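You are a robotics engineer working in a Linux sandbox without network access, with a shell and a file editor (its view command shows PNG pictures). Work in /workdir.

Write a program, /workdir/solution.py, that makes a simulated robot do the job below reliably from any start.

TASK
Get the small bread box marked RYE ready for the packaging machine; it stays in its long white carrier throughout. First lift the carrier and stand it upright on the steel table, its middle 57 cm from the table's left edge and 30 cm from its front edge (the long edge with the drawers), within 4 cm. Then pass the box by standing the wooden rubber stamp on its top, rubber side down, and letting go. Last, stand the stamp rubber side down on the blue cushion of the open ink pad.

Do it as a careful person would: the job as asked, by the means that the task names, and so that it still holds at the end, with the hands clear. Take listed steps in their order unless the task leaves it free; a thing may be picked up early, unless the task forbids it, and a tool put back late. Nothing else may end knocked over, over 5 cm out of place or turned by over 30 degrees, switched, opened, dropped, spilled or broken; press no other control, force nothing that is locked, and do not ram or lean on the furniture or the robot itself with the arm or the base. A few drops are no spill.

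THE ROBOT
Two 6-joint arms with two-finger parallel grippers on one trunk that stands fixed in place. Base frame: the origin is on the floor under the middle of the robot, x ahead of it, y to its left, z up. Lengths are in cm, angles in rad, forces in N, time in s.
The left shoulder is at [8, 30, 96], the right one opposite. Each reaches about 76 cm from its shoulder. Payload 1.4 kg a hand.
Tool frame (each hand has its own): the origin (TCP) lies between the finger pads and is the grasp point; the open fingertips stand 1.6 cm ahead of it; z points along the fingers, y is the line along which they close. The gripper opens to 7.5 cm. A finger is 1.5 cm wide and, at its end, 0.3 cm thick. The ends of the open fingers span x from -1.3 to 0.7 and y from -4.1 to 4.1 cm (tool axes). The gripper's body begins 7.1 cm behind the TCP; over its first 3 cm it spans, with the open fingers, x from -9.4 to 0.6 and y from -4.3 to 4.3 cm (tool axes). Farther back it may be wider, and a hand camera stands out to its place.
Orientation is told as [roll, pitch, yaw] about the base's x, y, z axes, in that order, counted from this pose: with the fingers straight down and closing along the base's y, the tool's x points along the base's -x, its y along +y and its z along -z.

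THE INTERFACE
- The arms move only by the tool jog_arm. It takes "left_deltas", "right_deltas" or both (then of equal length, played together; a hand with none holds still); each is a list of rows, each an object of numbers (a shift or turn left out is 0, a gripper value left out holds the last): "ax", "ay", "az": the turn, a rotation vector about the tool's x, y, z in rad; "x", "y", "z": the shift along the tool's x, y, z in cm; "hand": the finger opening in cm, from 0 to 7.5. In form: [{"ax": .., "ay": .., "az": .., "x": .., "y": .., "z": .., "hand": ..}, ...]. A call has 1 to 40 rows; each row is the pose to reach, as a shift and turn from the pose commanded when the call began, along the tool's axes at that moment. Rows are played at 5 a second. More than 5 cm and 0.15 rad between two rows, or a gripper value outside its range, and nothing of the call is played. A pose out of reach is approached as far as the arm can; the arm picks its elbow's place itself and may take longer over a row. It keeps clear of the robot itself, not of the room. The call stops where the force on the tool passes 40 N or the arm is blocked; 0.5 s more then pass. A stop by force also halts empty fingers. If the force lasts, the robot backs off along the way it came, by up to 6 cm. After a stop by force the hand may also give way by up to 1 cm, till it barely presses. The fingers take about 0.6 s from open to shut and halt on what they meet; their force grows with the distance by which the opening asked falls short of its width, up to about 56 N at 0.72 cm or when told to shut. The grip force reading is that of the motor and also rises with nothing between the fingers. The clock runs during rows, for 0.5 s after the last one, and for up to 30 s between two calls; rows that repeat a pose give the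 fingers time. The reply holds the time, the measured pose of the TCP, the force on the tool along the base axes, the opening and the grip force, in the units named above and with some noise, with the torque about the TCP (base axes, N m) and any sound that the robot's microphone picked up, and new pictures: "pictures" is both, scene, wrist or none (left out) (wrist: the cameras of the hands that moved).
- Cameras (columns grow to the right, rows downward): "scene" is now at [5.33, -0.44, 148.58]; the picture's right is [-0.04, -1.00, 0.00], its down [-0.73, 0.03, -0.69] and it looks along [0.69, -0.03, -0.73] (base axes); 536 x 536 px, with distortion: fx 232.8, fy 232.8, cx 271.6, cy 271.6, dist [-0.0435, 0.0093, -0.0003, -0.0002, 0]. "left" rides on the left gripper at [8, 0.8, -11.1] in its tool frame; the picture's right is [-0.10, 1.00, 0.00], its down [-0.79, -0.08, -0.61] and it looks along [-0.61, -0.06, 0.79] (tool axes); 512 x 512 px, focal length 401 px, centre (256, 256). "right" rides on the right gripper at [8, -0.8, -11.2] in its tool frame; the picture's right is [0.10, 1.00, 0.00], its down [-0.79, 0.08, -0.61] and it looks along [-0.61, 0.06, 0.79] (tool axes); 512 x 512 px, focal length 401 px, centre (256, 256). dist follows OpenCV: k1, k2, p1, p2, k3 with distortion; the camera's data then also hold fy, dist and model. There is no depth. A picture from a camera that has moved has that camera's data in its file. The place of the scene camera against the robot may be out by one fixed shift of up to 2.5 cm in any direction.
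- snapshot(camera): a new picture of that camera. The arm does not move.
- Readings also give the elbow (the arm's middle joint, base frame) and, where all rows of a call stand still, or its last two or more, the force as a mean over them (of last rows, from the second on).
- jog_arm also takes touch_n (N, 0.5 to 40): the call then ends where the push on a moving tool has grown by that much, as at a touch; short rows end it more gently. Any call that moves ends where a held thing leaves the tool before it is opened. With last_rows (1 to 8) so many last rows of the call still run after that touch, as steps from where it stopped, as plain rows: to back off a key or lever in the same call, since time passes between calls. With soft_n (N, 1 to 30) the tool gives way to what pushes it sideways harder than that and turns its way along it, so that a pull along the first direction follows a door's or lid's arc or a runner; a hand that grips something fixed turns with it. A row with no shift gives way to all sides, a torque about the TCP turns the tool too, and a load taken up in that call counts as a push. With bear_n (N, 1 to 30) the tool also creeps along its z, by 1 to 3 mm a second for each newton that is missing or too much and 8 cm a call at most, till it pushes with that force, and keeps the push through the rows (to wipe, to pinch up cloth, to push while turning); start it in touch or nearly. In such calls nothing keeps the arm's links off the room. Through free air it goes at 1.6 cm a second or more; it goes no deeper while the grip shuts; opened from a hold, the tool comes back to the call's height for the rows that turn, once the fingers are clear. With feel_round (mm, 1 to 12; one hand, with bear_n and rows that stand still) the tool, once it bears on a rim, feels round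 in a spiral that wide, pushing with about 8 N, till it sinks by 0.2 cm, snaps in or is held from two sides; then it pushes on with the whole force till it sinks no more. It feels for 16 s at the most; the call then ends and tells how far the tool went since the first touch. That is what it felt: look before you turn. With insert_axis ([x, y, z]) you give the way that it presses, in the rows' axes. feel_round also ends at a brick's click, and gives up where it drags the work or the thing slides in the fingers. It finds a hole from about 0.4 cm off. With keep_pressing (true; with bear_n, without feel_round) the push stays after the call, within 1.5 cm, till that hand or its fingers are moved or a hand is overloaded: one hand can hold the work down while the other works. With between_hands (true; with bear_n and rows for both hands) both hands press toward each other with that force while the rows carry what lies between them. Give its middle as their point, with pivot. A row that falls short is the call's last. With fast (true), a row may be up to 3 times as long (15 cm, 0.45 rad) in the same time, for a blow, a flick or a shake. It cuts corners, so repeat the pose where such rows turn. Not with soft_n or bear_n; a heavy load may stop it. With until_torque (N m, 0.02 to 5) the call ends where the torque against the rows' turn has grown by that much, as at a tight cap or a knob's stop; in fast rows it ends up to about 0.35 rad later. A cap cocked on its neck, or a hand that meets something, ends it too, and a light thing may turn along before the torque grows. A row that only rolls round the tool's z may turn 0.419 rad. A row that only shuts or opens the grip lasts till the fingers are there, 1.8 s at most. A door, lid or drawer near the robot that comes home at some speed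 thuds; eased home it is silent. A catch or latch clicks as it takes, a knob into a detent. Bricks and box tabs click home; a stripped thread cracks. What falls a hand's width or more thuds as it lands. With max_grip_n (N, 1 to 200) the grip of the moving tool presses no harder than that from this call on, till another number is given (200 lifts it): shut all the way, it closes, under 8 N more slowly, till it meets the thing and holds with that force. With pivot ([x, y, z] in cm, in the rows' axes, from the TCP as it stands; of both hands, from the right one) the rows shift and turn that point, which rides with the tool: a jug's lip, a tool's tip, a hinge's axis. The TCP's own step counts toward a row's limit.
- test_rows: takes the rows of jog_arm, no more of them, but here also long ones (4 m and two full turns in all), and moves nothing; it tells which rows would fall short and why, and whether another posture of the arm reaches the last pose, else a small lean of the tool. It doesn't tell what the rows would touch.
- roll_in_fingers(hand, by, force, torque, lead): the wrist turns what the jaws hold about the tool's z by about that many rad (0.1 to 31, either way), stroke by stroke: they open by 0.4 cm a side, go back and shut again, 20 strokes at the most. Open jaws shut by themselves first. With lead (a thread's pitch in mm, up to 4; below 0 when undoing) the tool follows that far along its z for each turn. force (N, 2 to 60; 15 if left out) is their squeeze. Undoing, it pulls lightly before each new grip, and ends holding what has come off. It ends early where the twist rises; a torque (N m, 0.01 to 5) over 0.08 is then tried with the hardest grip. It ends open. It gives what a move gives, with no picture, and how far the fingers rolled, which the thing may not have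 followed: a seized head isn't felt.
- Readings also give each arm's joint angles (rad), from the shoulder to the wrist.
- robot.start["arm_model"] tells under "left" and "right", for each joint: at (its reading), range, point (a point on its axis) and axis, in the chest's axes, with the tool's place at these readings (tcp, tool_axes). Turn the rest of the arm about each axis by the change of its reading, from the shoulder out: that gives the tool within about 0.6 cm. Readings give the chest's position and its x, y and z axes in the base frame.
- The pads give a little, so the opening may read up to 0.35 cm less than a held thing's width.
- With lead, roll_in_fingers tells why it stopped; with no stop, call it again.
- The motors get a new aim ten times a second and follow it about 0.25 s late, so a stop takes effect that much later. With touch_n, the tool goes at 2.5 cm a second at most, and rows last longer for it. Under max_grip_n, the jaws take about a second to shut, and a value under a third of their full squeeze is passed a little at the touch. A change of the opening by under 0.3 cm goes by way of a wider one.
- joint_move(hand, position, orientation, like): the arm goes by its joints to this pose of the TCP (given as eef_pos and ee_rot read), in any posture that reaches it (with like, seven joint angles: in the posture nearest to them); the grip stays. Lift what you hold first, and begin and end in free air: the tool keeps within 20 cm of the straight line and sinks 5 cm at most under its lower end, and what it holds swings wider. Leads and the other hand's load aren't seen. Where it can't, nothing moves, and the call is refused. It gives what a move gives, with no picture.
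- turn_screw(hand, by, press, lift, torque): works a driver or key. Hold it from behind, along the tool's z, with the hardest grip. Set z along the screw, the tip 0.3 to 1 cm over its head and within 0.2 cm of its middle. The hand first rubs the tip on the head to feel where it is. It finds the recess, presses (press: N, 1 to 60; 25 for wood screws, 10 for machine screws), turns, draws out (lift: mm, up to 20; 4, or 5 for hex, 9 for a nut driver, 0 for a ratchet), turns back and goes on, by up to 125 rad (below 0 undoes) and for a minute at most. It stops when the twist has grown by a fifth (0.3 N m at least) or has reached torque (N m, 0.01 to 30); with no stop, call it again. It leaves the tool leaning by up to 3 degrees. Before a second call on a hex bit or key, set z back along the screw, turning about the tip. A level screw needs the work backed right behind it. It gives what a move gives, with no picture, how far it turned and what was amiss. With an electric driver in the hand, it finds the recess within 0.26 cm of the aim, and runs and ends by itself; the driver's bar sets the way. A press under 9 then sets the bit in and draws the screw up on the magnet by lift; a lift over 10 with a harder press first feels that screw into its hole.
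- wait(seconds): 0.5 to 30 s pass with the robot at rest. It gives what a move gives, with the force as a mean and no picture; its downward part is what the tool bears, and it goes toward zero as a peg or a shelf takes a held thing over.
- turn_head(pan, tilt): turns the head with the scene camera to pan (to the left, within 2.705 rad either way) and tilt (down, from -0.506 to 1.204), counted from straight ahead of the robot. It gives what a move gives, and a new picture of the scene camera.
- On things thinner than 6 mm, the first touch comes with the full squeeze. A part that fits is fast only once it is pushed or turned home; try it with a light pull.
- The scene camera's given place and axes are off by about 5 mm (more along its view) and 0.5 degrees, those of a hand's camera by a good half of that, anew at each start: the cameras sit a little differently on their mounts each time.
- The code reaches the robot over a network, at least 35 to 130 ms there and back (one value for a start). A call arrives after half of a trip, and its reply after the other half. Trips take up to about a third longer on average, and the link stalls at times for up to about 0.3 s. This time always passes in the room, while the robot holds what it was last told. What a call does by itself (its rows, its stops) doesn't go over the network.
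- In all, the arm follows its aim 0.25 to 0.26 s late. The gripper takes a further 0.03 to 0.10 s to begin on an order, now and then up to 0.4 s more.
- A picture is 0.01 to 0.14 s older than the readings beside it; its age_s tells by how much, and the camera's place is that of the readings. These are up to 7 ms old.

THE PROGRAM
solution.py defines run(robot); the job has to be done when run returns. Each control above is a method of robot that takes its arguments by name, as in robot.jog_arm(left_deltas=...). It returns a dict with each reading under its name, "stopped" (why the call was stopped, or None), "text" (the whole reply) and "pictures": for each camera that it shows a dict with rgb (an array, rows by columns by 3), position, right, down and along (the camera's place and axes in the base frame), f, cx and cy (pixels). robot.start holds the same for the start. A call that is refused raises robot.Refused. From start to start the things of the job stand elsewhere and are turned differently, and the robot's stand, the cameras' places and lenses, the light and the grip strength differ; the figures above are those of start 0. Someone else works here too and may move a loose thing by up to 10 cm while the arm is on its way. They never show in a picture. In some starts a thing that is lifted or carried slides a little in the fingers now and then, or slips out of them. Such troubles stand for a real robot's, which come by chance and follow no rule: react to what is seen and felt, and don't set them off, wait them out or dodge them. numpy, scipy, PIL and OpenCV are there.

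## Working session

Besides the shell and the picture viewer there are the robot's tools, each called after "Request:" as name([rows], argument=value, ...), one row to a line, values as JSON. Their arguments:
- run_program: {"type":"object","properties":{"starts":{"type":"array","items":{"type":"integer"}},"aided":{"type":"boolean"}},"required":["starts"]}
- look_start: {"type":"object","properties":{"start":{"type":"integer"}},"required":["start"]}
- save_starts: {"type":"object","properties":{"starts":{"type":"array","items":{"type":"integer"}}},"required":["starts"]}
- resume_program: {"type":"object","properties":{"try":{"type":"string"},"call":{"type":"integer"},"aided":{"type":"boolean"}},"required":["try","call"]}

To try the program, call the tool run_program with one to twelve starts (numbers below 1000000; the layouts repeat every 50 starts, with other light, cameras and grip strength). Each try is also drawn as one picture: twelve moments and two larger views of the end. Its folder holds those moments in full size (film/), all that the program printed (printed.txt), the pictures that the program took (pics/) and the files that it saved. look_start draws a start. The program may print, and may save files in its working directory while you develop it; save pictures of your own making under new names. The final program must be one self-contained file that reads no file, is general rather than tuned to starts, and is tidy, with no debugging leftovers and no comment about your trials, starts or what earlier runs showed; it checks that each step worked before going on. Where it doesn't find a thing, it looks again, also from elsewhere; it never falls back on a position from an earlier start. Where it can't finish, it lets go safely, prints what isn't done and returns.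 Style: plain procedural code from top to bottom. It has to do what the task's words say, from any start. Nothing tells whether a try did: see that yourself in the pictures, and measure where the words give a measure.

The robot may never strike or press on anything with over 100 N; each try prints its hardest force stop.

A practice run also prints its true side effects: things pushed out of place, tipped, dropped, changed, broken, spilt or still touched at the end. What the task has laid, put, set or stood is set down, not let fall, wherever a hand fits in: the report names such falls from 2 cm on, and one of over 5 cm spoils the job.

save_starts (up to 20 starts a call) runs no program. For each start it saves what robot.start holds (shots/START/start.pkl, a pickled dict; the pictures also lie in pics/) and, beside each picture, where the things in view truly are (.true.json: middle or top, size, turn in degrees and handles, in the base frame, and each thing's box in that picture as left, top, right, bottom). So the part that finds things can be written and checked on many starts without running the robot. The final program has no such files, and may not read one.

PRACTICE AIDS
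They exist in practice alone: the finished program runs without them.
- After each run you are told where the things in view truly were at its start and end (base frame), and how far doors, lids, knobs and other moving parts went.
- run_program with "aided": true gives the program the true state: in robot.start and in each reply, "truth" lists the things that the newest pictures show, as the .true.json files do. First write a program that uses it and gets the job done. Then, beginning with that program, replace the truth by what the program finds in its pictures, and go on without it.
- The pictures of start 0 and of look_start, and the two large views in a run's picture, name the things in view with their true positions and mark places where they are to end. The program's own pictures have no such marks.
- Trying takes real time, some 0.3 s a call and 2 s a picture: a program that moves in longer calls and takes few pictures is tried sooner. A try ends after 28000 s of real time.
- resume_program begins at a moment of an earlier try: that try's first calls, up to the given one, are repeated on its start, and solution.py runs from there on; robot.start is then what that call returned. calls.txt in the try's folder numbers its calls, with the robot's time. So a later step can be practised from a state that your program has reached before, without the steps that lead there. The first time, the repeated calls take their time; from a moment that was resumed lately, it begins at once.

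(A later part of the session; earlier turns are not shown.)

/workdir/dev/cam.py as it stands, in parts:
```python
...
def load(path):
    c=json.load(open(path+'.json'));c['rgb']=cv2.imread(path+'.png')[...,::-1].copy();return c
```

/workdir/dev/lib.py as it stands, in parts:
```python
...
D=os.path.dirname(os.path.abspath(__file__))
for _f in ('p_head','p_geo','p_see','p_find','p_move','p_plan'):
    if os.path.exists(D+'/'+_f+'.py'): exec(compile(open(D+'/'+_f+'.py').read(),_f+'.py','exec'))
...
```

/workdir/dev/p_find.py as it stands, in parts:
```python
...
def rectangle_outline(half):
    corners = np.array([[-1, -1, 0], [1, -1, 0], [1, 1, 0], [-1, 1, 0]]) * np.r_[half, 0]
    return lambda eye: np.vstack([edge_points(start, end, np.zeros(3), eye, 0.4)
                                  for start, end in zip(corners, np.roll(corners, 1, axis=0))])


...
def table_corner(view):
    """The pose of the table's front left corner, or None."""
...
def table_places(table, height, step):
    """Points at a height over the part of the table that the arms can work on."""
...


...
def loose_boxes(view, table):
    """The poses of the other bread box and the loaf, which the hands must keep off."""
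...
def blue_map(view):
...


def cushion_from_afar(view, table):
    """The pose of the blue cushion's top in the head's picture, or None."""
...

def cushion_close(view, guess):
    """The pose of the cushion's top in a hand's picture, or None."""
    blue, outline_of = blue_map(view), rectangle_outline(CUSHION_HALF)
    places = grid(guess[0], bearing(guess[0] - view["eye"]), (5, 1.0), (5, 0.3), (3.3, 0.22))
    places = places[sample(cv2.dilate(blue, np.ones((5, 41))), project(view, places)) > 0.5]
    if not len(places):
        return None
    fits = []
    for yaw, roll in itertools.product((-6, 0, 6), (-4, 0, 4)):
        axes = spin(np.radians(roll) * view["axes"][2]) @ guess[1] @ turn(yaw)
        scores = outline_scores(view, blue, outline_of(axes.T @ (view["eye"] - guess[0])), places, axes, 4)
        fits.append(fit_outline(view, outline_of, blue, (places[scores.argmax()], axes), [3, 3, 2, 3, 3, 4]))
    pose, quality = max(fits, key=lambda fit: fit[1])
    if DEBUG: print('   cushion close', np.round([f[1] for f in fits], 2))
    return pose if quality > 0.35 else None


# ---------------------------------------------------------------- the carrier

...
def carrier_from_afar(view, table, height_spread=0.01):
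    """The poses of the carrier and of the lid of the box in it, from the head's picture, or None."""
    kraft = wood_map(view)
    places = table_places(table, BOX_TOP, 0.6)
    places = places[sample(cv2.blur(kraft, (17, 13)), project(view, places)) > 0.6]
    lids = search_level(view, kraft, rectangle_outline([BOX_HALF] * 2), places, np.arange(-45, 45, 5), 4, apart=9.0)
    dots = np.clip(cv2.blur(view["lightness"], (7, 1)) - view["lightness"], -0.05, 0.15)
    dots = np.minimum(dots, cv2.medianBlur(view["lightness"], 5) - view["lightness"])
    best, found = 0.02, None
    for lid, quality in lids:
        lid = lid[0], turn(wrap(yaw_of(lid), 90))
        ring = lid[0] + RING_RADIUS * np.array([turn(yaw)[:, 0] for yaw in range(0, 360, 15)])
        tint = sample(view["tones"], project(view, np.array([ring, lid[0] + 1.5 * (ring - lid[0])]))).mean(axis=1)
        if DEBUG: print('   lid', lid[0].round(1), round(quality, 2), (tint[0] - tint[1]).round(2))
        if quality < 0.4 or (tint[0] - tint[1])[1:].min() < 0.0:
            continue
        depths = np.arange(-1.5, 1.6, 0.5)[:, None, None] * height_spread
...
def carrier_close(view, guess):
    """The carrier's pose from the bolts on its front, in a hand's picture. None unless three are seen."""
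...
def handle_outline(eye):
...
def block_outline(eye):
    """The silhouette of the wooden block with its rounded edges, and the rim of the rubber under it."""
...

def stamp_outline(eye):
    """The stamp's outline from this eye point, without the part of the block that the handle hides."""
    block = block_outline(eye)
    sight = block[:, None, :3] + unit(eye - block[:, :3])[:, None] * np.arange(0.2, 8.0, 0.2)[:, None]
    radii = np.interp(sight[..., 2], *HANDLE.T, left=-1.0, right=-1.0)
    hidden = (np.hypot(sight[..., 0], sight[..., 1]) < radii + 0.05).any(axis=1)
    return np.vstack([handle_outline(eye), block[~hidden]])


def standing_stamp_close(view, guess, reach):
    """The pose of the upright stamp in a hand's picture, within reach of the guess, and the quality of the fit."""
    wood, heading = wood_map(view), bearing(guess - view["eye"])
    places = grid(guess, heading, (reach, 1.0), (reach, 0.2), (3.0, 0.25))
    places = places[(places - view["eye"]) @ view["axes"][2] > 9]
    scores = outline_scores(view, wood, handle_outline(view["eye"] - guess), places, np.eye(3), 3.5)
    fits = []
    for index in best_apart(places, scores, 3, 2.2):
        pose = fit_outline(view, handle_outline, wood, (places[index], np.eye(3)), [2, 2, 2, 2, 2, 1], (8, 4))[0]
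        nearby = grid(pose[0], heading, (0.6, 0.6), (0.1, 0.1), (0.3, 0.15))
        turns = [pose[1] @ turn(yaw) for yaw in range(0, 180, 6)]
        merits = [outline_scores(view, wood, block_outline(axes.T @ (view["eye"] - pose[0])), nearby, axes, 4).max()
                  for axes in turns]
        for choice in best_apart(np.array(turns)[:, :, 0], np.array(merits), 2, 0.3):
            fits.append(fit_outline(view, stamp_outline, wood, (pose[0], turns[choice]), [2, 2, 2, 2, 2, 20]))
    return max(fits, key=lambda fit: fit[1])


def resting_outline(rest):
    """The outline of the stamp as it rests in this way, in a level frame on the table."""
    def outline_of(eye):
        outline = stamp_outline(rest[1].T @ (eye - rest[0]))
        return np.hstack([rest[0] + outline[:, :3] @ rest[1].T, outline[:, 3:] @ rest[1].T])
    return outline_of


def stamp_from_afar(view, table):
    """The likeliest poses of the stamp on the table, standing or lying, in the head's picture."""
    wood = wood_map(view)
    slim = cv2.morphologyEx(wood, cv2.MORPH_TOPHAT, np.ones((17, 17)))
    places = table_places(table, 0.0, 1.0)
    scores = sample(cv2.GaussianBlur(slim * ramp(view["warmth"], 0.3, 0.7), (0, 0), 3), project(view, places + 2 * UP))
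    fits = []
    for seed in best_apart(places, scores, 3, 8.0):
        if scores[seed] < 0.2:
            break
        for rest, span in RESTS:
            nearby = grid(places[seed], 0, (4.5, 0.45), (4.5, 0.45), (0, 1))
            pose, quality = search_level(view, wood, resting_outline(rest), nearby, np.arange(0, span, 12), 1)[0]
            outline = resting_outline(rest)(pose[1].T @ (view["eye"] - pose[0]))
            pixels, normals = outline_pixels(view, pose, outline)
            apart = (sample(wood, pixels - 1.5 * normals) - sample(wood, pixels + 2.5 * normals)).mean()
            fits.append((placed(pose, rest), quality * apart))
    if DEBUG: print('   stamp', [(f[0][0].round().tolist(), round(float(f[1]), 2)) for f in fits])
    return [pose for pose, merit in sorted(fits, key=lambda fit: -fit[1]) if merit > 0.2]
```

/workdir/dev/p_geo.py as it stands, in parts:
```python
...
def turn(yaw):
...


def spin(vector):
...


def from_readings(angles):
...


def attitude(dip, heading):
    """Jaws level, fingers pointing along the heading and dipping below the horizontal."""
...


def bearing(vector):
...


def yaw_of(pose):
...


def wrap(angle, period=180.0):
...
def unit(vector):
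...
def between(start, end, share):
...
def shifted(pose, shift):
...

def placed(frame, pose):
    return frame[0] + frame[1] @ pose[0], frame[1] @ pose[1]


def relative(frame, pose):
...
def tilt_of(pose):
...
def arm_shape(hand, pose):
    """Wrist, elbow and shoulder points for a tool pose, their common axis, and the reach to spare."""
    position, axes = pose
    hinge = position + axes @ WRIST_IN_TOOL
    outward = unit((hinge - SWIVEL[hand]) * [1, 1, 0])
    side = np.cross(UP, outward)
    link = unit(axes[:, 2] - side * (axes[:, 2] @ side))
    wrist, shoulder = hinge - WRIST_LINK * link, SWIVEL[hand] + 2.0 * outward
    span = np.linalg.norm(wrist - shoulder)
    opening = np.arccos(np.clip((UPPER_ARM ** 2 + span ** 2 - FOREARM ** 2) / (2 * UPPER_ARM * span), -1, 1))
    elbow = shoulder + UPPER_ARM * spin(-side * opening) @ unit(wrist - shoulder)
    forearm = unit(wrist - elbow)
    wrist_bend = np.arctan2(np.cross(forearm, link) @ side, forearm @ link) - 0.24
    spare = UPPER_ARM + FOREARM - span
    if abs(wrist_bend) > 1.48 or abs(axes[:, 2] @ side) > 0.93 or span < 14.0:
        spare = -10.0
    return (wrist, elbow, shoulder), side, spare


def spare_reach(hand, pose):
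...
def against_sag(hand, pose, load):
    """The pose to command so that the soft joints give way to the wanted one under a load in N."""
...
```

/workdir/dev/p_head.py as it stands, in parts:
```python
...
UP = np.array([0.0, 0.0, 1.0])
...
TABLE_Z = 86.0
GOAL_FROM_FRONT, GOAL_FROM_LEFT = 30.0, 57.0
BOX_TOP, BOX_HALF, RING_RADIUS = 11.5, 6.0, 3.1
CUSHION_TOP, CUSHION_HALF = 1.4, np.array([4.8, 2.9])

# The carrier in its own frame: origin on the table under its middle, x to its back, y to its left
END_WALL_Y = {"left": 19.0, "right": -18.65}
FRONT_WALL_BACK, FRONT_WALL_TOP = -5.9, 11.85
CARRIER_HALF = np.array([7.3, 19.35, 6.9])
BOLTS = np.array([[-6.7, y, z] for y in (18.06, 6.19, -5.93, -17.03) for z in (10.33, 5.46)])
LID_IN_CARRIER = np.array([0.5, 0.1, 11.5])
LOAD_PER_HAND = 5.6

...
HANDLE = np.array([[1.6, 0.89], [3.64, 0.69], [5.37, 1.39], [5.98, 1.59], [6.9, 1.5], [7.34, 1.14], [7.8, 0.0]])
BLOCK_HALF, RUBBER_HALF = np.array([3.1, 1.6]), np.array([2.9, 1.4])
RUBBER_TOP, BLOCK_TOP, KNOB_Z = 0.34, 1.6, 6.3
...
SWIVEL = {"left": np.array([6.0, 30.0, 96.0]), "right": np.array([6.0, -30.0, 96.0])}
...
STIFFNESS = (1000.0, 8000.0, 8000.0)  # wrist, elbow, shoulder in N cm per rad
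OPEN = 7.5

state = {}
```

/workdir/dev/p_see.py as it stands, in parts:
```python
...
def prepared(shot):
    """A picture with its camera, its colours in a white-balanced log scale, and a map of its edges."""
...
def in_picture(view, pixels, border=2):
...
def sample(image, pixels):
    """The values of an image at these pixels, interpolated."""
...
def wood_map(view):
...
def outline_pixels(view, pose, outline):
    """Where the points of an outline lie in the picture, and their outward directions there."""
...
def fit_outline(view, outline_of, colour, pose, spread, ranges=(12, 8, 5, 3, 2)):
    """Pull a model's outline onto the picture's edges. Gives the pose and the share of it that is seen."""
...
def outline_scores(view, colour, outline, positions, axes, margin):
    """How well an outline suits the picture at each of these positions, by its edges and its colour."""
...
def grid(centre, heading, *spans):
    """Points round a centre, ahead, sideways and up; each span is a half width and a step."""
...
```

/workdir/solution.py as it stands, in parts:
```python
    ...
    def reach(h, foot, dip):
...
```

View /workdir/dev/m.png

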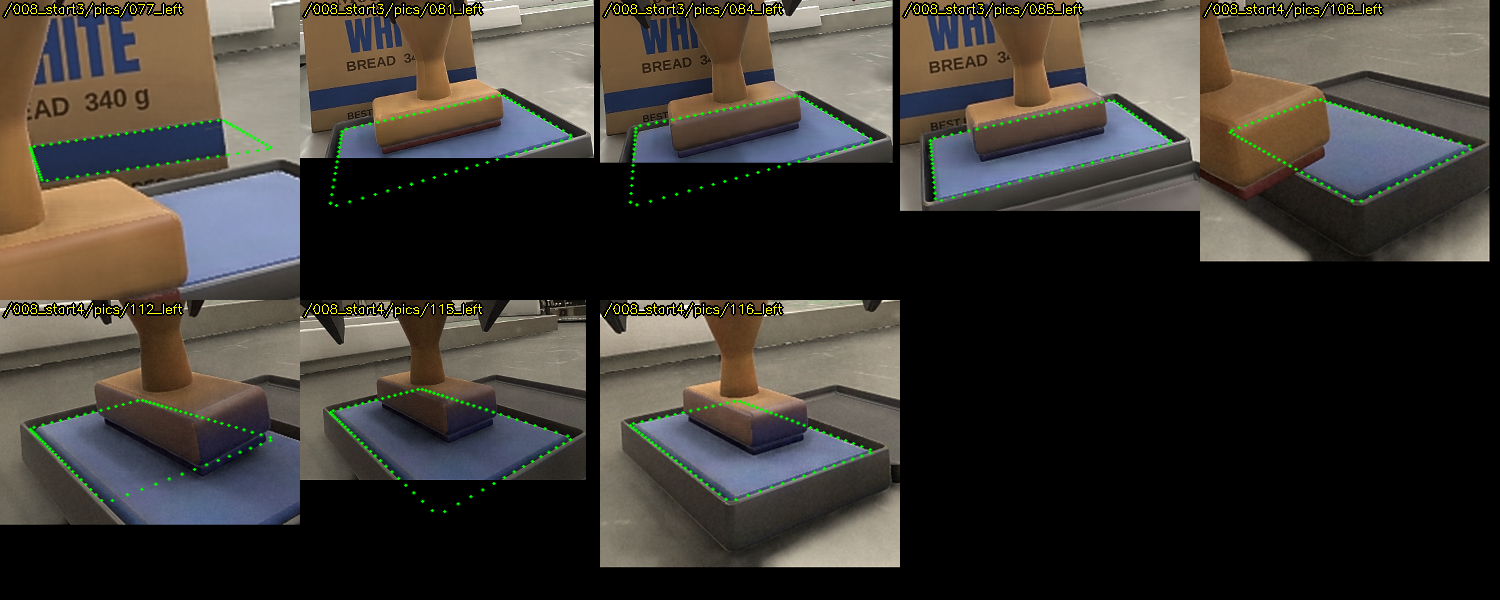

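```bash
cd /workdir/dev; python3 - <<'E'
s=open('p_geo.py').read()
s=s.replace('''    if abs(wrist_bend) > 1.48 or abs(axes[:, 2] @ side) > 0.93 or span < 14.0:''','''    roll = np.arccos(np.clip(axes[:, 0] @ np.cross(side, link), -1, 1))
    if abs(wrist_bend) > 1.48 or abs(axes[:, 2] @ side) > 0.93 or roll > 1.98 or span < 14.0:''')
s=s.replace('''def placed(''','''def heading_of(pose):
    return bearing(np.cross(pose[1][:, 1], UP))


def backed_off(pose, back, up):
    return shifted(pose, turn(heading_of(pose)) @ [-back, 0.0, up])


def gap(one, other):
    """The distance between two poses, seen from above."""
    return float(np.linalg.norm(one[0][:2] - other[0][:2]))


def placed(''')
open('p_geo.py','w').write(s)
s=open('p_head.py').read()
s=s.replace('''OPEN = 7.5
''','''OPEN = 7.5
KNOB_IN_TOOL = np.array([-0.3, 0.0, -0.6])
HAND_POINTS = np.array([[x, y * side, z] for side in (-1, 1) for x, y, z in (
    (0.7, 4.1, 1.6), (-1.3, 4.1, 1.6), (0.7, 5.2, -3.0), (0.7, 6.3, -6.0), (0.7, 6.3, -9.5), (0.7, 2.0, -7.5),
    (-9.4, 4.3, -7.1), (-9.4, 4.3, -11.0), (4.5, 1.5, -12.0), (9.3, 2.3, -10.0), (9.0, 2.3, -13.0), (-1.0, 3.5, -17.0))])
HEAD_VIEWS = ((0.08, 0.87), (0.3, 0.95), (-0.15, 0.8), (0.1, 1.1))
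''').replace('''OPEN = 7.5
''','''OPEN = 7.5
''').replace("state = {}","""state = {}  # the robot, its last reading and the poses that its hands are commanded to
scene = {}  # the poses of the things, as last seen""")
open('p_head.py','w').write(s)

s=open('p_find.py').read()
s=s.replace("best, found = 0.02, None","best, found = 0.045, None")
s=s.replace('''def stamp_from_afar(view, table):''','''def stamp_from_afar(view, table, boxes):''')
s=s.replace('''    places = table_places(table, 0.0, 1.0)
    scores = sample(cv2.GaussianBlur(slim''','''    places = table_places(table, 0.0, 1.0)
    for box in boxes:
        places = places[np.abs((places - box[0]) @ box[1]).max(axis=1) > BOX_HALF + 1]
    scores = sample(cv2.GaussianBlur(slim''')
s=s.replace("if merit > 0.2]","if merit > 0.27]")
i=s.index("def cushion_close"); j=s.index("# ---------------------------------------------------------------- the carrier")
s=s[:i]+'''def cushion_close(view, guess, reach, stamp=None):
    """The pose of the cushion's top in a hand's picture, or None. The stamp may hide a part of it."""
    blue, rim = blue_map(view), rectangle_outline(CUSHION_HALF)

    def outline_of(eye):
        outline = rim(eye)
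        if stamp is None:
            return outline
        points = guess[0] + outline[:, :3] @ guess[1].T
        return outline[~hidden_by_stamp((points - stamp[0]) @ stamp[1], stamp[1].T @ (view["eye"] - stamp[0]), 0.4)]

    places = grid(guess[0], bearing(guess[0] - view["eye"]), (reach, reach / 5), (reach, 0.3), (0.65 * reach, 0.22))
    fits = []
    for yaw, roll in itertools.product((-6, 0, 6), (-4, 0, 4)):
        axes = spin(np.radians(roll) * view["axes"][2]) @ guess[1] @ turn(yaw)
        outline = outline_of(axes.T @ (view["eye"] - guess[0]))
        if len(outline) < 15:
            return None
        scores = outline_scores(view, blue, outline, places, axes, 4)
        pose, quality = fit_outline(view, outline_of, blue, (places[scores.argmax()], axes), [3, 3, 2, 3, 3, 4])
        pixels, normals = outline_pixels(view, pose, outline)
        pixels, normals = (values[in_picture(view, pixels)] for values in (pixels, normals))
        if quality > 0:
            framed = sample(blue, pixels - 4 * normals) * (sample(view["warmth"], pixels + 5 * normals) < 0.4)
            fits.append((pose, quality * framed.mean()))
    if DEBUG: print('   cushion close', np.round([f[1] for f in fits], 2))
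    pose, quality = max(fits, key=lambda fit: fit[1], default=(None, 0))
    return pose if quality > 0.4 else None


'''+s[j:]
i=s.index("def stamp_outline"); j=s.index("def standing_stamp_close")
s=s[:i]+'''def hidden_by_stamp(points, eye, margin, block=True):
    """Which of these points, given in the stamp's frame, it hides from the eye."""
    sight = points[:, None] + unit(eye - points)[:, None] * np.arange(0.2, 14.0, 0.2)[:, None]
    radii = np.interp(sight[..., 2], *HANDLE.T, left=-9.0, right=-9.0)
    inside = np.hypot(sight[..., 0], sight[..., 1]) < radii + margin
    if block:
        inside |= np.all(np.abs(sight - UP * BLOCK_TOP / 2) < np.r_[BLOCK_HALF, BLOCK_TOP / 2] + margin, axis=-1)
    return inside.any(axis=1)


def stamp_outline(eye):
    block = block_outline(eye)
    return np.vstack([handle_outline(eye), block[~hidden_by_stamp(block[:, :3], eye, 0.05, block=False)]])


'''+s[j:]
s=s.replace('''def resting_outline(''','''def stamp_again(view, last):
    """The stamp's pose in a hand's picture when it is about where it last was, and the quality of the fit."""
    wood, fits = wood_map(view), []
    knob = last[0] + last[1] @ (KNOB_Z * UP)
    for lean in np.radians([0, -10, 10, -22, 22]):
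        axes = spin(lean * view["axes"][0]) @ last[1]
        places = grid(knob - axes @ (KNOB_Z * UP), bearing(knob - view["eye"]), (1.5, 0.5), (1.2, 0.15), (1.8, 0.15))
        scores = outline_scores(view, wood, stamp_outline(axes.T @ (view["eye"] - last[0])), places, axes, 3.5)
        pose, quality = fit_outline(view, stamp_outline, wood, (places[scores.argmax()], axes), [1, 1, 1, 3, 3, 4])
        fits.append((pose, quality - 0.15 * abs(lean)))
    return max(fits, key=lambda fit: fit[1])


def resting_outline(''')
open('p_find.py','w').write(s)
E
cat > p_move.py <<'E'


# ---------------------------------------------------------------- keeping clear of things

def obstacles(with_stamp=True):
    """What stands in the way, as blocks: a level pose, half widths, and the height of the top."""
    def block(frame, x, y, half, top):
        return (frame[0] + frame[1] @ [x, y, 0.0], frame[1]), np.array(half), TABLE_Z + top

    blocks = [block(box, 0, 0, [BOX_HALF, BOX_HALF], BOX_TOP) for box in scene.get("boxes", [])]
    if "table" in scene:
        blocks.append(block(scene["table"], 50, -100, [50, 100], 0.0))
    if "carrier" in scene:
        blocks.append(block(scene["carrier"], 0, 0, CARRIER_HALF, FRONT_WALL_TOP))
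        blocks.append(block(scene["carrier"], 0, END_WALL_Y["right"], [CARRIER_HALF[0], 0.5], RIGHT_WALL_TOP))
    if "cushion" in scene:
        blocks.append(block(scene["cushion"], 0, 0, PAD_HALF, CUSHION_TOP + 0.2))
    if with_stamp and "stamp" in scene:
        foot, knob = scene["stamp"][0], knob_of(scene["stamp"])
        frame = (foot + knob) / 2, turn(bearing(knob - foot))
        blocks.append(block(frame, 0, 0, [gap((foot,), (knob,)) / 2 + 3, 3], max(knob[2], foot[2]) + 2 - TABLE_Z))
    return blocks


def lift_needed(pose, points, blocks, margin):
    """How far a tool pose must rise for these points of the tool's frame to clear the blocks by a margin."""
    points = pose[0] + points @ pose[1].T
    lift = -np.inf
    for frame, half, top in blocks:
        over = np.all(np.abs((points - frame[0]) @ frame[1][:, :2]) < half + margin, axis=1)
        lift = max(lift, top + margin - points[over, 2].min(initial=np.inf))
    return lift


def hop(start, goal, points, blocks, margin=3.0):
    """Waypoints along the straight line from start to goal, raised just enough to pass over the blocks."""
    line = [between(start, goal, share) for share in np.linspace(0, 1, 21)]
    heights = np.array([pose[0][2] + max(lift_needed(pose, points, blocks, margin), 0) for pose in line])
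    for first, last in itertools.combinations(range(len(line)), 2):
        chord = np.linspace(heights[first], heights[last], last - first + 1)
        heights[first:last + 1] = np.maximum(heights[first:last + 1], chord)
    return [(np.r_[pose[0][:2], height], pose[1]) for pose, height in zip(line, heights)] + [goal]


# ---------------------------------------------------------------- moving

def measured(hand):
    reading = state["reading"]
    return np.array(reading[hand + "_eef_pos"]), from_readings(reading[hand + "_ee_rot"])


def opening(hand):
    return state["reading"][hand + "_gripper_width"]


def paced(paths, step):
    """Poses along the hands' paths from where they are commanded now, a row's step apart at the most."""
    paths = {hand: [state["aim"][hand]] + path for hand, path in paths.items()}
    lengths = np.max([[max(np.linalg.norm(b[0] - a[0]), 25 * Rotation.from_matrix(b[1] @ a[1].T).magnitude(), 1e-6)
                       for a, b in zip(path, path[1:])] for path in paths.values()], axis=0)
    marks = np.r_[0, np.cumsum(lengths)]
    stops = np.interp(np.linspace(0, marks[-1], int(marks[-1] / step) + 2)[1:], marks, np.arange(len(marks)))
    legs = np.minimum(stops.astype(int), len(lengths) - 1)
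    return {hand: [between(path[leg], path[leg + 1], stop - leg) for leg, stop in zip(legs, stops)]
            for hand, path in paths.items()}


def follow(paths, step=3.0, width=None, hold=0, **options):
    """Command the hands along lists of poses. False if a call was cut short."""
    aim, grip = state["aim"], {} if width is None else {"hand": width}
    paths = {hand: path + path[-1:] * hold for hand, path in paced(paths, step).items()}
    for first in range(0, max(map(len, paths.values())), 40):
        for hand, path in paths.items():
            rows = [relative(aim[hand], pose) for pose in path[first:first + 40]]
            options[hand + "_deltas"] = [
                dict(zip(("x", "y", "z", "ax", "ay", "az"), [*shift, *Rotation.from_matrix(axes).as_rotvec()]), **grip)
                for shift, axes in ((shift.tolist(), axes) for shift, axes in rows)]
        reading = state["reading"] = state["robot"].jog_arm(**options)
        for hand, path in paths.items():
            aim[hand] = path[first:first + 40][-1]
            fell_short = hand + " hand out of reach" in reading["text"] and spare_reach(hand, aim[hand]) < 0.3
            if reading["stopped"] or fell_short:
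                aim[hand] = measured(hand)
        if reading["stopped"]:
            return False
    return True


def send(goals, **options):
    return follow({hand: [goal] for hand, goal in goals.items()}, **options)


def settle(goals, within):
    """Make up for what the soft joints fall short of their goals in free air."""
    for _ in range(3):
        errors = {hand: goal[0] - measured(hand)[0] for hand, goal in goals.items()}
        errors = {hand: error for hand, error in errors.items() if np.linalg.norm(error) > within}
        if not errors:
            break
        if any(np.linalg.norm(state["aim"][hand][0] - measured(hand)[0]) > 2.5 for hand in errors):
            return False
        if not send({hand: shifted(state["aim"][hand], 0.8 * error) for hand, error in errors.items()}, step=1.5):
            return False
    return True


def travel(goals, step=3.5):
    """Take empty hands to their goals, over whatever is in the way."""
    return follow({hand: hop(state["aim"][hand], goal, HAND_POINTS, obstacles()) for hand, goal in goals.items()}, step)


def set_jaws(hands, width, **options):
    return send({hand: state["aim"][hand] for hand in hands}, width=width, hold=3, **options)


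def let_go(hands):
    """Stop pushing on what is held, and open the jaws. A free hand rests where it is commanded to."""
    send({hand: measured(hand) for hand in hands}, step=1.5)
    set_jaws(hands, OPEN)
    state["aim"].update({hand: measured(hand) for hand in hands})


def park(hands=HANDS):
    """Take the hands up and aside, out of the head's view of the table."""
    goals = {hand: (np.array([28.0, 48.0 * side, 110.0]), attitude(35, 25 * side))
             for hand, side in zip(HANDS, (1, -1)) if hand in hands}
    for _ in range(2):
        goals = {hand: goal for hand, goal in goals.items() if np.linalg.norm(goal[0] - measured(hand)[0]) > 4}
        if goals:
            travel(goals)


# ---------------------------------------------------------------- looking

def look(camera):
    view = prepared(state["robot"].snapshot(camera=camera)["pictures"][camera])
    if camera == "scene":
        view["eye"] -= UP * state.get("head_too_high", 0.0)
    return view


def levelled(hand, pose):
    """A level thing's pose as a hand saw it, freed of the tilt by which that hand's readings are off."""
    error, tcp = spin(np.cross(pose[1][:, 2], UP)), measured(hand)[0]
    return tcp + error @ (pose[0] - tcp), turn(yaw_of((None, error @ pose[1])))


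def note_things(view):
    """Enter what this picture of the head shows into the scene."""
    if "head_too_high" not in state:
        table = table_corner(view)
        found = table and carrier_from_afar(view, table, height_spread=2.0)
        if not found:
            return {}
        state["head_too_high"] = found[0][0][2] - TABLE_Z
        view["eye"] -= UP * state["head_too_high"]
        scene["table"] = table_corner(view) or table
    seen = dict(zip(("carrier", "lid"), carrier_from_afar(view, scene["table"]) or ()))
    seen["cushion"] = cushion_from_afar(view, scene["table"])
    if "lid" in seen:
        seen["boxes"] = [box for box in loose_boxes(view, scene["table"]) if gap(box, seen["lid"]) > 9]
        seen["stamp"] = next(iter(stamp_from_afar(view, scene["table"], seen["boxes"] + [seen["lid"]])), None)
    return {name: pose for name, pose in seen.items() if pose is not None}


def survey(*needed):
    """Look the table over with the hands aside, in further directions till all that is needed has been seen."""
    park()
    seen = {}
    for pan, tilt in HEAD_VIEWS:
        state["reading"] = state["robot"].turn_head(pan=pan, tilt=tilt)
        view = prepared(state["reading"]["pictures"]["scene"])
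        view["eye"] -= UP * state.get("head_too_high", 0.0)
        seen = {**note_things(view), **seen}
        if all(name in seen for name in needed):
            break
    if "stamp" not in needed and "stamp" in scene and scene["stamp"][0][2] > TABLE_Z + 5:
        seen.pop("stamp", None)
    scene.update(seen)
    trace("survey", seen)
    return all(name in seen for name in needed)
E
cat > p_plan.py <<'E'


# ---------------------------------------------------------------- carrying the carrier

def carrier_goal():
    return scene["table"][0] + scene["table"][1] @ [GOAL_FROM_FRONT, -GOAL_FROM_LEFT, 0.0]


def wall_grip(hand, dip):
    """A pinch on an end wall, in the carrier's frame, with the inner finger just over the front wall."""
    depth = np.interp(dip, (15, 35), (2.9, 4.2)) if hand == "left" else 4.0
    slope = np.radians(dip)
    z = FRONT_WALL_TOP + (0.0 if hand == "left" else 0.4) - depth * np.tan(slope) + 0.65 / np.cos(slope)
    return np.array([FRONT_WALL_BACK + depth, END_WALL_Y[hand], z]), attitude(dip, 0)


def strain(spare):
    """The cost of a posture with so much reach to spare: a stretched arm is weak and inexact."""
    return 3.0 * np.exp(-spare / 1.2) if spare > 0.1 else np.inf


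def plan_carry():
    """The pose to stand the carrier in and the grips to hold it by, which keep both arms within reach."""
    goal = carrier_goal()
    nearer = unit((SWIVEL["left"] - goal) * [1, 1, 0])
    others = [block for block in obstacles() if block[2] > TABLE_Z and gap(block[0], scene["carrier"]) > 19]
    rim = rectangle_outline(CARRIER_HALF)(UP)[::4, :3]
    plans = []
    for short, yaw in itertools.product(np.arange(0, 3.5, 0.4), range(-4, 17, 4)):
        end = goal + short * nearer, scene["table"][1] @ turn(yaw)
        cost = 0.4 * short ** 2 + 0.04 * abs(yaw) + sum(2.0 * (lift_needed(end, rim, others, m) > 0) for m in (0.5, 1.5))
        grips = {}
        for hand, dips, weight in (("left", (35, 30, 25, 20, 15), 0.04), ("right", (30, 20, 10), 0.015)):
            costs = [weight * (dips[0] - dip) + min(strain(spare_reach(hand, placed(end, wall_grip(hand, dip)))), 99)
                     for dip in dips]
            cost, grips[hand] = cost + min(costs), wall_grip(hand, dips[np.argmin(costs)])
        plans.append((cost, end, grips))
    return min(plans, key=lambda plan: plan[0])[1:]


def carrier_by_hands():
    """Bring both hands before the carrier and measure it against each. None if it isn't found."""
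    for back in (13.0, 16.0, 14.5):
        carrier = scene["carrier"]
        travel({hand: placed(carrier, (np.array([-back, y, 16.0]), attitude(37, 0)))
                for hand, y in zip(HANDS, (13.0, -12.5))})
        scene.update(zip(("carrier", "lid"), carrier_from_afar(look("scene"), scene["table"]) or ()))
        if gap(carrier, scene["carrier"]) < 2:
            seen = {hand: carrier_close(look(hand), scene["carrier"]) for hand in HANDS}
            if all(seen.values()) and gap(*seen.values()) < 7:
                return {hand: levelled(hand, pose) for hand, pose in seen.items()}
    return None


def pinch_walls(grips):
    """Take hold of both end walls."""
    seen = carrier_by_hands()
    trace("carrier by hands", seen)
    if seen is None:
        return False
    above = {hand: placed(seen[hand], shifted(grip, 3.0 * UP)) for hand, grip in grips.items()}
    follow({hand: [shifted(state["aim"][hand], 1.5 * UP), backed_off(pose, 4.0, 2.8), pose]
            for hand, pose in above.items()}, step=2.0)
    if not settle(above, 0.5):
        return False
    send({hand: shifted(state["aim"][hand], -3.7 * UP) for hand in HANDS}, step=1.0)
    set_jaws(HANDS, 0.0, max_grip_n=200)
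    return all(0.4 < opening(hand) < 1.3 for hand in HANDS)


def within_reach(frame, grips):
    """The frame, drawn toward the robot as far as the arms need in order to hold it."""
    nearer = unit((SWIVEL["left"] - frame[0]) * [1, 1, 0])
    for short in np.arange(0, 12, 0.2):
        trial = shifted(frame, nearer * short)
        if all(spare_reach(hand, placed(trial, grip)) > 0.15 for hand, grip in grips.items()):
            break
    return trial


def holding_walls():
    return [hand for hand in HANDS if opening(hand) > 0.4]


def lift_and_stand(end):
    """Carry the pinched carrier low over the table and stand it down. False if a hand lost it."""
    start = scene["carrier"]
    held = {hand: relative(start, measured(hand)) for hand in HANDS}
    legs = int(gap(start, end) / 6) + 1
    way = [shifted(between(start, end, leg / legs), CARRY_HEIGHT * UP) for leg in range(legs + 1)]
    trim = dict.fromkeys(HANDS, 0.0)
    for frame in [shifted(start, 2.0 * UP)] + way + [shifted(end, 1.5 * UP)]:
        frame = within_reach(frame, held)
        goals = {hand: placed(frame, held[hand]) for hand in HANDS}
        send({hand: shifted(against_sag(hand, goal, LOAD_PER_HAND), trim[hand] * UP) for hand, goal in goals.items()},
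             step=1.5)
        trace("carry", None)
        if len(holding_walls()) < 2:
            break
        for hand, goal in goals.items():
            trim[hand] = np.clip(trim[hand] + 0.4 * (goal[0][2] - measured(hand)[0][2]), -1.5, 2.0)
    holders = holding_walls()
    scene["carrier"] = (np.r_[frame[0][:2], TABLE_Z], frame[1])
    for _ in range(2):
        high = [hand for hand in holding_walls() if measured(hand)[0][2] > TABLE_Z + held[hand][0][2] + 0.5]
        down = {hand: (np.r_[measured(hand)[0][:2], TABLE_Z + held[hand][0][2] - 0.5], measured(hand)[1])
                for hand in holding_walls()}
        if high:
            send(down, step=0.8)
    return len(holders) == 2


def release_walls():
    let_go(HANDS)
    follow({hand: [backed_off(measured(hand), 2.0, 4.5), backed_off(measured(hand), 12.0, 7.0)] for hand in HANDS},
           step=2.0)


def place_carrier():
    """The first step. True once the carrier has been lifted and stands in its place."""
    lifted, allowed = False, 0.0
    for attempt in range(8):
        if lifted and gap(scene["carrier"], (carrier_goal(),)) < allowed:
            return True
        end, grips = plan_carry()
        trace("carry plan", (end, grips))
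        if pinch_walls(grips):
            carried = lift_and_stand(end)
            lifted = True
            allowed = min(gap(end, (carrier_goal(),)) + (1.8 if carried else 1.2) + 0.2 * attempt, 3.6)
        release_walls()
        if not survey("carrier"):
            return False
    return lifted and gap(scene["carrier"], (carrier_goal(),)) < 3.8


# ---------------------------------------------------------------- planning the stamp's way

def knob_of(stamp):
    return stamp[0] + stamp[1] @ (KNOB_Z * UP)


def on_knob(knob, axes):
    return knob - axes @ KNOB_IN_TOOL, axes


def stance_costs(hand, foot, blocks):
    """For each dip and heading, the cost of holding the stamp with this hand while it stands at this place."""
    costs = np.full((len(DIPS), len(HEADINGS)), np.inf)
    for (row, dip), (column, heading) in itertools.product(enumerate(DIPS), enumerate(HEADINGS)):
        askew = heading - bearing(foot - SWIVEL[hand])
        if abs(askew) > 48:
            continue
        pose = on_knob(foot + KNOB_Z * UP, attitude(dip, heading))
        cost = strain(spare_reach(hand, shifted(pose, 2.0 * UP))) + 0.0006 * askew ** 2 + 0.003 * (dip - 38) ** 2
        if np.isfinite(cost):
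            poses = pose, backed_off(pose, 4.0, 0.5), backed_off(pose, 8.0, 2.5)
            for margin, penalty in ((3.0, 0.5), (2.0, 1.5), (1.0, np.inf)):
                if all(lift_needed(each, HAND_POINTS, blocks, margin) <= 0 for each in poses):
                    break
                cost += penalty
            costs[row, column] = cost
    return costs


def free_spots(blocks):
    """Places near the table's front where the stamp can be stood down on its way."""
    table = scene["table"]
    spots = [table[0] + table[1] @ [x, -y, 0.0] for x in (6.0, 12.0) for y in np.arange(20.0, 70.0, 9.0)]
    raised = [block for block in blocks if block[2] > TABLE_Z]
    return [spot for spot in spots if lift_needed((spot, np.eye(3)), np.zeros((1, 3)), raised, 6.0) < 0]


def plan_stamp(passed):
    """The first pick and place of the cheapest way to the box's lid, unless it is passed, and on to the cushion.

    The knob is round, so each move may turn the stamp; in the end it has to lie along the cushion.
    """
    stamp, lid, cushion = scene["stamp"], scene["lid"], scene.get("cushion")
    blocks = obstacles(with_stamp=False)
    places = [("here", stamp[0], 0.0)] + [("table", spot, 0.0) for spot in free_spots(blocks)]
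    if not passed:
        places += [("lid", lid[0], 0.0)] + [("lid", lid[0] + off * unit((SWIVEL[hand] - lid[0]) * [1, 1, 0]), off ** 2 / 4)
                                            for hand in HANDS for off in (1.4, 2.7)]
    if cushion:
        places.append(("cushion", cushion[0], 0.0))
    kinds = np.array([kind for kind, _, _ in places])
    stances = np.array([[stance_costs(hand, foot, blocks) for _, foot, _ in places] for hand in HANDS])
    turns = np.rint((HEADINGS - HEADINGS[:, None]) / 10).astype(int) % 18
    # moves[hand, from, to, dip, heading at the pick, heading at the place]
    moves = stances[:, :, None, :, :, None] + stances[:, None, :, :, None, :] + 3.0
    moves += np.array([extra for _, _, extra in places])[:, None, None, None]
    moves[:, :, 0] = np.inf
    by_turn = np.stack([moves[..., turns == k].min(axis=(0, 3, 4), initial=np.inf) for k in range(18)], axis=-1)
    onward = (np.arange(18)[:, None] + np.arange(18)) % 18

    def costs_on(arrived, through):
        """For each place and turn so far, the cost still to come for a stamp that has just been stood there."""
        costs = arrived
        for _ in range(3):
            leaving = (by_turn[:, :, None] + costs[:, onward]).min(axis=(1, 3))
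            costs = np.where(np.isin(kinds, through)[:, None], leaving, arrived)
        return costs, leaving

    to_come = np.full((len(places), 18), np.inf)
    if cushion:
        askew = np.abs(wrap(yaw_of(stamp) + 10 * np.arange(18) - yaw_of(cushion)))
        to_come[-1] = np.where(askew < 11, 0.1 * askew, np.inf)
    to_come, leaving = costs_on(to_come, ["table"])
    if not passed:
        to_come = costs_on(np.where((kinds == "lid")[:, None], np.minimum(leaving, 100.0), np.inf), ["table"])[0]
    first = moves[:, 0] + to_come[:, turns][:, None]
    if not np.isfinite(first.min()):
        return None
    hand, place, dip, pick, put = np.unravel_index(first.argmin(), first.shape)
    trace("stamp plan", (HANDS[hand], places[place][0], places[place][1], DIPS[dip], HEADINGS[pick], HEADINGS[put], first.min()))
    return HANDS[hand], *places[place][:2], DIPS[dip], HEADINGS[pick], HEADINGS[put]
E
cat > p_job.py <<'E'


# ---------------------------------------------------------------- moving the stamp

def sight_target(hand, kind, foot, axes):
    """Measure with the empty hand where the stamp is to stand. Gives that place and the target's pose, or None."""
    if kind == "cushion":
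        for back, up in ((4.5, 0.5), (4.5, 0.5), (9.0, 2.0)):
            guess = scene["cushion"]
            travel({hand: backed_off(on_knob(foot + KNOB_Z * UP, axes), back, up)})
            cushion = cushion_close(look(hand), guess, 4.5)
            trace("cushion close", cushion)
            if cushion:
                cushion = levelled(hand, cushion)
                return cushion[0], cushion
        return None
    if kind == "lid":
        carrier = scene["carrier"]
        pose = backed_off((np.r_[foot[:2], TABLE_Z + 15.5], attitude(37, heading_of((foot, axes)))), 15.0, 0.0)
        travel({hand: pose})
        seen = carrier_close(look(hand), carrier)
        trace("carrier close", seen)
        if seen:
            return foot + levelled(hand, seen)[0] - carrier[0], None
    return foot, None


def pick_stamp(hand, axes):
    """Close in on the knob, looking again at each step, and grip it. Gives the stamp's pose in the tool, or None."""
    expected = scene["stamp"]
    heading = heading_of((None, axes))
    travel({hand: backed_off(on_knob(knob_of(expected), attitude(40, heading)), 11.0, 6.5)})
    stamp, quality = standing_stamp_close(look(hand), expected[0], 5.0)
    trace("stamp first", (stamp, quality))
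    if quality < GOOD_FIT or gap(stamp, expected) > 5.5:
        return None
    stamp = levelled(hand, stamp)
    goal = backed_off(on_knob(knob_of(stamp), axes), 3.5, 1.2)
    follow({hand: [backed_off(goal, 3.0, 1.5), goal]}, step=2.0)
    stamp, quality = standing_stamp_close(look(hand), stamp[0], 2.5)
    for _ in range(5):
        trace("stamp near", (stamp, quality))
        if quality < GOOD_FIT:
            break
        error = knob_of(stamp) - placed(measured(hand), (KNOB_IN_TOOL, axes))[0]
        if np.all(np.abs(error @ axes) < [0.45, 0.4, 0.7]):
            seen = relative(measured(hand), stamp)
            set_jaws([hand], 0.0, max_grip_n=45)
            if 2.3 < opening(hand) < 3.5:
                return seen
            let_go([hand])
            break
        goal = shifted(measured(hand), error)
        if not (send({hand: shifted(state["aim"][hand], error)}, step=1.5) and settle({hand: goal}, 0.3)):
            break
        stamp, quality = stamp_again(look(hand), stamp)
    send({hand: backed_off(state["aim"][hand], 8.0, 3.0)}, step=2.0)
    return None


def holding_stamp(hand):
    return opening(hand) > 1.0


def stamp_in_tool(hand, held):
    """The held stamp's pose in the tool's frame, measured anew, since it may have slid."""
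    stamp, quality = stamp_again(look(hand), placed(measured(hand), held))
    trace("stamp held", (stamp, quality))
    return relative(measured(hand), stamp) if quality > GOOD_FIT else held


def carry_stamp(hand, held, goal):
    corners = [held[0] + held[1] @ (BLOCK_HALF * signs).tolist().__add__([0.0]) for signs in ((1, 1), (1, -1), (-1, 1), (-1, -1))]
    points = np.vstack([HAND_POINTS, corners])
    follow({hand: hop(state["aim"][hand], goal, points, obstacles(with_stamp=False), 2.8)}, step=2.5)
    return holding_stamp(hand)


def lower_onto(hand, goal):
    """Go down in short steps, keeping over the goal, until the hand no longer follows."""
    for step in range(9):
        before = measured(hand)[0]
        aside = np.clip(0.7 * (goal[0] - before) * [1, 1, 0], -1.5, 1.5)
        if not send({hand: shifted(state["aim"][hand], aside - UP)}, step=0.7):
            return
        after = measured(hand)[0]
        if step and before[2] - after[2] < 0.5 and after[2] < goal[0][2] + 2.0:
            return


def put_stamp(hand, held, foot, axes, yaw=None):
    """Carry the held stamp to a place and stand it there, turned to a yaw if one is given. Gives its pose, or None."""
    def tool_pose(held):
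        upright = axes @ held[1]
        lean = np.cross(upright[:, 2], UP)
        lean *= max(1 - 0.12 / max(np.linalg.norm(lean), 1e-6), 0)
        twist = 0.0 if yaw is None else np.clip(wrap(yaw - yaw_of((None, upright))), -15, 15)
        turned = turn(twist) @ spin(lean) @ axes
        return foot - turned @ held[0], turned

    if not carry_stamp(hand, held, shifted(tool_pose(held), 3.2 * UP)):
        return None
    held = stamp_in_tool(hand, held)
    goal = tool_pose(held)
    send({hand: shifted(goal, 2.6 * UP)}, step=1.5)
    lower_onto(hand, goal)
    trace("lowered", None)
    if not holding_stamp(hand):
        return None
    stamp = placed(measured(hand), held)
    let_go([hand])
    return stamp


def rests_on_cushion(stamp, cushion, eye):
    """Whether the whole rubber is on the cushion, by one picture of both."""
    height = (stamp[0] - cushion[0]) @ cushion[1][:, 2]
    sight = stamp[0] - eye
    foot, axes = relative(cushion, (stamp[0] - 0.6 * sight * height / (sight @ cushion[1][:, 2]), stamp[1]))
    overhang = np.abs(foot[:2]) + np.abs(axes[:2, :2]) @ RUBBER_HALF - CUSHION_HALF
    trace("on cushion", (foot, yaw_of((foot, axes)), height, overhang))
    return abs(height) < 0.9 and overhang.max() < -0.15


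def move_stamp(hand, kind, foot, dip, pick_heading, put_heading):
    """One pick and place. Gives what the stamp is then seen to stand on, or None if it has to be looked for."""
    park([other for other in HANDS if other != hand])
    axes = attitude(dip, put_heading)
    target = sight_target(hand, kind, foot, axes)
    held = target and pick_stamp(hand, attitude(dip, pick_heading))
    if not held:
        return None
    place, cushion = target
    if kind == "table":
        place = foot + UP * (placed(measured(hand), held)[0][2] - scene["stamp"][0][2])
    send({hand: shifted(state["aim"][hand], 3.0 * UP)}, step=1.5)
    del scene["stamp"]
    stamp = None
    if holding_stamp(hand):
        stamp = put_stamp(hand, stamp_in_tool(hand, held), place, axes, cushion and yaw_of(cushion))
    if stamp is None:
        let_go([hand])
        send({hand: backed_off(state["aim"][hand], 3.0, 7.0)}, step=2.0)
        return None
    send({hand: backed_off(state["aim"][hand], 8.0, 1.5)}, step=2.0)
    view = look(hand)
    stamp, quality = standing_stamp_close(view, stamp[0], 2.5)
    trace("stamp put", (stamp, quality))
    if quality < GOOD_FIT:
        return None
    off = (levelled(hand, stamp)[0] - place) * [1, 1, 0]
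    scene["stamp"] = foot + off, turn(yaw_of(stamp))
    if kind == "cushion":
        cushion = cushion_close(view, cushion, 2.0, stamp)
        return kind if cushion and rests_on_cushion(stamp, cushion, view["eye"]) else "pad"
    if kind == "lid" and np.abs(relative(scene["lid"], scene["stamp"])[0][:2]).max() > 4.0:
        return "carrier"
    return kind


def bring_stamp(kind):
    """Stand the stamp on the lid or on the cushion, by as many moves as that takes."""
    for _ in range(10):
        if "stamp" not in scene and not survey("carrier", "stamp"):
            return False
        if tilt_of(scene["stamp"]) > 45:
            trace("STAMP LIES", None)
            return False
        plan = plan_stamp(passed=kind == "cushion")
        if plan is None:
            return False
        outcome = move_stamp(*plan)
        if outcome == kind:
            return True
        if outcome is None:
            if not survey("carrier") or "stamp" not in scene:
                continue
    return False


# ---------------------------------------------------------------- the job

def do_job():
    """Gives what is left undone, or None."""
    send({hand: shifted(measured(hand), 9.0 * UP) for hand in HANDS})
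    send({hand: (np.r_[measured(hand)[0][:2], 110.0], attitude(35, 0)) for hand in HANDS})
    if not survey("carrier"):
        return "the table and the carrier were not found"
    if not place_carrier():
        return "the carrier is not in its place, and the box is not passed"
    if not bring_stamp("lid"):
        return "the box is not passed, and the stamp is not on the ink pad"
    if not survey("carrier", "cushion") or not bring_stamp("cushion"):
        return "the stamp is not on the ink pad"
    return None


def run(robot):
    scene.clear()
    state.clear()
    state.update(robot=robot, reading=robot.start)
    state["aim"] = {hand: measured(hand) for hand in HANDS}
    undone = do_job()
    park()
    print("Not done: " + undone if undone else "Done.")
E
python3 - <<'E'
s=open('p_head.py').read()
s=s.replace("CARRIER_HALF = np.array([7.3, 19.35, 6.9])","CARRIER_HALF = np.array([7.3, 19.35])").replace("FRONT_WALL_BACK, FRONT_WALL_TOP = -5.9, 11.85","FRONT_WALL_BACK, FRONT_WALL_TOP, RIGHT_WALL_TOP = -5.9, 11.85, 13.8")
s=s.replace("LOAD_PER_HAND = 5.6","LOAD_PER_HAND, CARRY_HEIGHT = 5.6, 3.6")
s=s.replace("np.array([4.8, 2.9])\n","np.array([4.8, 2.9])\nPAD_HALF = np.array([5.5, 10.8])  # with the open lid, on whichever side it lies\n")
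s=s.replace("HEAD_VIEWS =","DIPS, HEADINGS = (14, 18, 22, 26, 30, 35, 42), np.arange(-70, 91, 10)\nGOOD_FIT = 0.5\nHEAD_VIEWS =")
open('p_head.py','w').write(s)
s=open('p_job.py').read()
s=s.replace("corners = [held[0] + held[1] @ (BLOCK_HALF * signs).tolist().__add__([0.0]) for signs in ((1, 1), (1, -1), (-1, 1), (-1, -1))]\n    points = np.vstack([HAND_POINTS, corners])","points = np.vstack([HAND_POINTS, held[0] + rectangle_outline(BLOCK_HALF)(UP)[::3, :3] @ held[1].T])")
open('p_job.py','w').write(s)
s=open('lib.py').read()
s=s.replace("'p_plan')","'p_plan','p_job')")+"def trace(*a): pass\n"
open('lib.py','w').write(s)
E
cat > p_dbg.py <<'E'


# ---------------------------------------------------------------- development only
import pickle, traceback
DEBUG = 0
LOG, TRACE, TRUTH, LINES = [], [], {}, []
def fmt(x):
    if isinstance(x, dict): return '{' + ', '.join('%s: %s' % (k, fmt(v)) for k, v in x.items()) + '}'
    if isinstance(x, tuple) and len(x) == 2 and getattr(x[1], 'shape', 0) == (3, 3):
        return '<%.1f %.1f %.1f y%.0f t%.0f>' % (*x[0], yaw_of(x), tilt_of(x))
    if isinstance(x, (tuple, list)): return '(' + ', '.join(map(fmt, x)) + ')'
    if isinstance(x, np.ndarray): return str(x.round(2).tolist())
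    if isinstance(x, (float, np.floating)): return '%.2f' % x
    return str(x)
def trace(name, value):
    TRACE.append((len(LOG) - 1, name, value)); LINES.append('>> %s %s' % (name, fmt(value)))
class Spy:
    def __init__(self, robot):
        self.robot = robot; self.start = robot.start; self.Refused = robot.Refused
        self.note('start', {}, robot.start)
    def note(self, name, kw, r):
        LOG.append((name, {k: v for k, v in r.items() if k != 'pictures'}, list(r.get('pictures') or {}), dict(state.get('aim', {}))))
        n = len(LOG) - 1
        if name == 'jog_arm':
            for h in HANDS:
                if h + '_deltas' in kw:
                    R = from_readings(r[h + '_ee_rot'])
                    LINES.append('#%d %s %s dip %.0f hd %.0f q %.2f Fz %.0f w %.2f t %.0f' % (n, h[0], fmt(np.round(r[h + '_eef_pos'], 1)), np.degrees(np.arcsin(-R[2, 2])), bearing(np.cross(R[:, 1], UP)), r[h + '_joint angles'][3], r[h + '_force'][2], r[h + '_gripper_width'], r['clock']))
        elif name != 'start':
            LINES.append('#%d %s %s' % (n, name, list(kw.values())))
        for l in r['text'].split('\n'):
            if not l.startswith(('clock', 'left_', 'right_', 'chest', 'head', 'stops so far', 'taken')) and 'joints allow' not in l: LINES.append('   TEXT ' + l[:170])
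        for t in r.get('truth', []):
            key = t['name'] + ('T' if 'top' in t else '')
            if key in ('walled loaf carrier', 'rubber stamp', 'ink padT', 'small white bread box', 'bread block'):
                now = (t.get('centre') or t['top'], t['yaw'], t.get('tilt'))
                if TRUTH.get(key) != now: LINES.append('      = %s %s y%s t%s' % (key, *now))
                TRUTH[key] = now
    def __getattr__(self, name):
        def call(**kw):
            r = getattr(self.robot, name)(**kw); self.note(name, kw, r); return r
        return call
_run = run
def run(robot):
    try: _run(Spy(robot))
    except Exception:
        LINES.append(traceback.format_exc()); print('CRASH', traceback.format_exc()[-400:])
    finally:
        pickle.dump(LOG, open('log.pkl', 'wb')); pickle.dump(TRACE, open('trace.pkl', 'wb')); open('log.txt', 'w').write('\n'.join(LINES) + '\n')
E
cat > build.sh <<'E'
cd /workdir/dev; cat p_head.py p_geo.py p_see.py p_find.py p_move.py p_plan.py p_job.py p_dbg.py > ../solution.py
E
cat > t_plan.py <<'E'
from lib import *
import lib
for k in map(int,sys.argv[1:]):
    t=json.load(open('../shots/%d/pics/000_scene.true.json'%k));t=t if isinstance(t,list) else t['things']
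    T={x['name']+('T' if 'top' in x else ''):x for x in t}
    if not all(n in T for n in ('ink padT','rubber stamp')): continue
    P=lambda n,z:(np.r_[(T[n].get('centre') or T[n]['top'])[:2],z],turn(T[n]['yaw']))
    scene.clear();scene.update(table=(np.array(T['buffer tableT']['top'])+[-39,71,0],np.eye(3)),carrier=P('walled loaf carrier',86),cushion=P('ink padT',87.4),stamp=P('rubber stamp',86),boxes=[P(n,86) for n in('small white bread box','bread block') if n in T])
    t0=time.time();end,g=plan_carry();out='%2d goal %s short %.1f yaw %.0f dips %s sp %s |'%(k,carrier_goal()[:2],gap(end,(carrier_goal(),)),yaw_of(end),[round(np.degrees(np.arcsin(-x[1][2,2]))) for x in g.values()],[round(float(spare_reach(h,placed(end,x))),1) for h,x in g.items()])
    scene['carrier']=end;scene['lid']=(end[0]+LID_IN_CARRIER,end[1]);passed=False
    for n in range(6):
        p=plan_stamp(passed)
        if p is None: out+=' NONE';break
        sp=min(spare_reach(p[0],on_knob(f+UP*8.3,attitude(p[3],h))) for f,h in((scene['stamp'][0],p[4]),(p[2],p[5])))
        out+=' %s>%s d%d %d/%d (%.1f)'%(p[0][0],p[1][:3],*p[3:],sp)+('off%.1f'%gap((p[2],),scene['lid']) if p[1]=='lid' else '')
        scene['stamp']=(p[2],scene['stamp'][1]@turn(p[5]-p[4]));passed|=p[1]=='lid'
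        if p[1]=='cushion':break
    print(out,'%.0fs'%(time.time()-t0))
E
python3 t_plan.py {0..29}
```

```text
 0 goal [ 71. -25.] short 1.2 yaw 0 dips [15, 30] sp [0.9, 5.2] | r>lid d30 40/10 (1.6)off1.4 r>tab d26 0/30 (3.1) l>cus d35 -40/0 (6.9) 2s
 1 goal [ 81. -15.] short 2.8 yaw 8 dips [15, 10] sp [0.2, 1.7] | NONE 0s
 2 goal [ 71. -15.] short 0.0 yaw 0 dips [20, 30] sp [3.6, 5.9] | r>lid d22 40/10 (2.5)off1.4 r>tab d22 10/30 (2.5) l>cus d35 -40/0 (9.7) 2sTraceback (most recent call last):
  File "/workdir/dev/t_plan.py", line 8, in <module>
    scene.clear();scene.update(table=(np.array(T['buffer tableT']['top'])+[-39,71,0],np.eye(3)),carrier=P('walled loaf carrier',86),cushion=P('ink padT',87.4),stamp=P('rubber stamp',86),boxes=[P(n,86) for n in('small white bread box','bread block') if n in T])
                                                                                                                                                                                                 ~^^^^^^
  File "/workdir/dev/t_plan.py", line 7, in <lambda>
    P=lambda n,z:(np.r_[(T[n].get('centre') or T[n]['top'])[:2],z],turn(T[n]['yaw']))
                                                                        ~~~~^^^^^^^
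KeyError: 'yaw'
```

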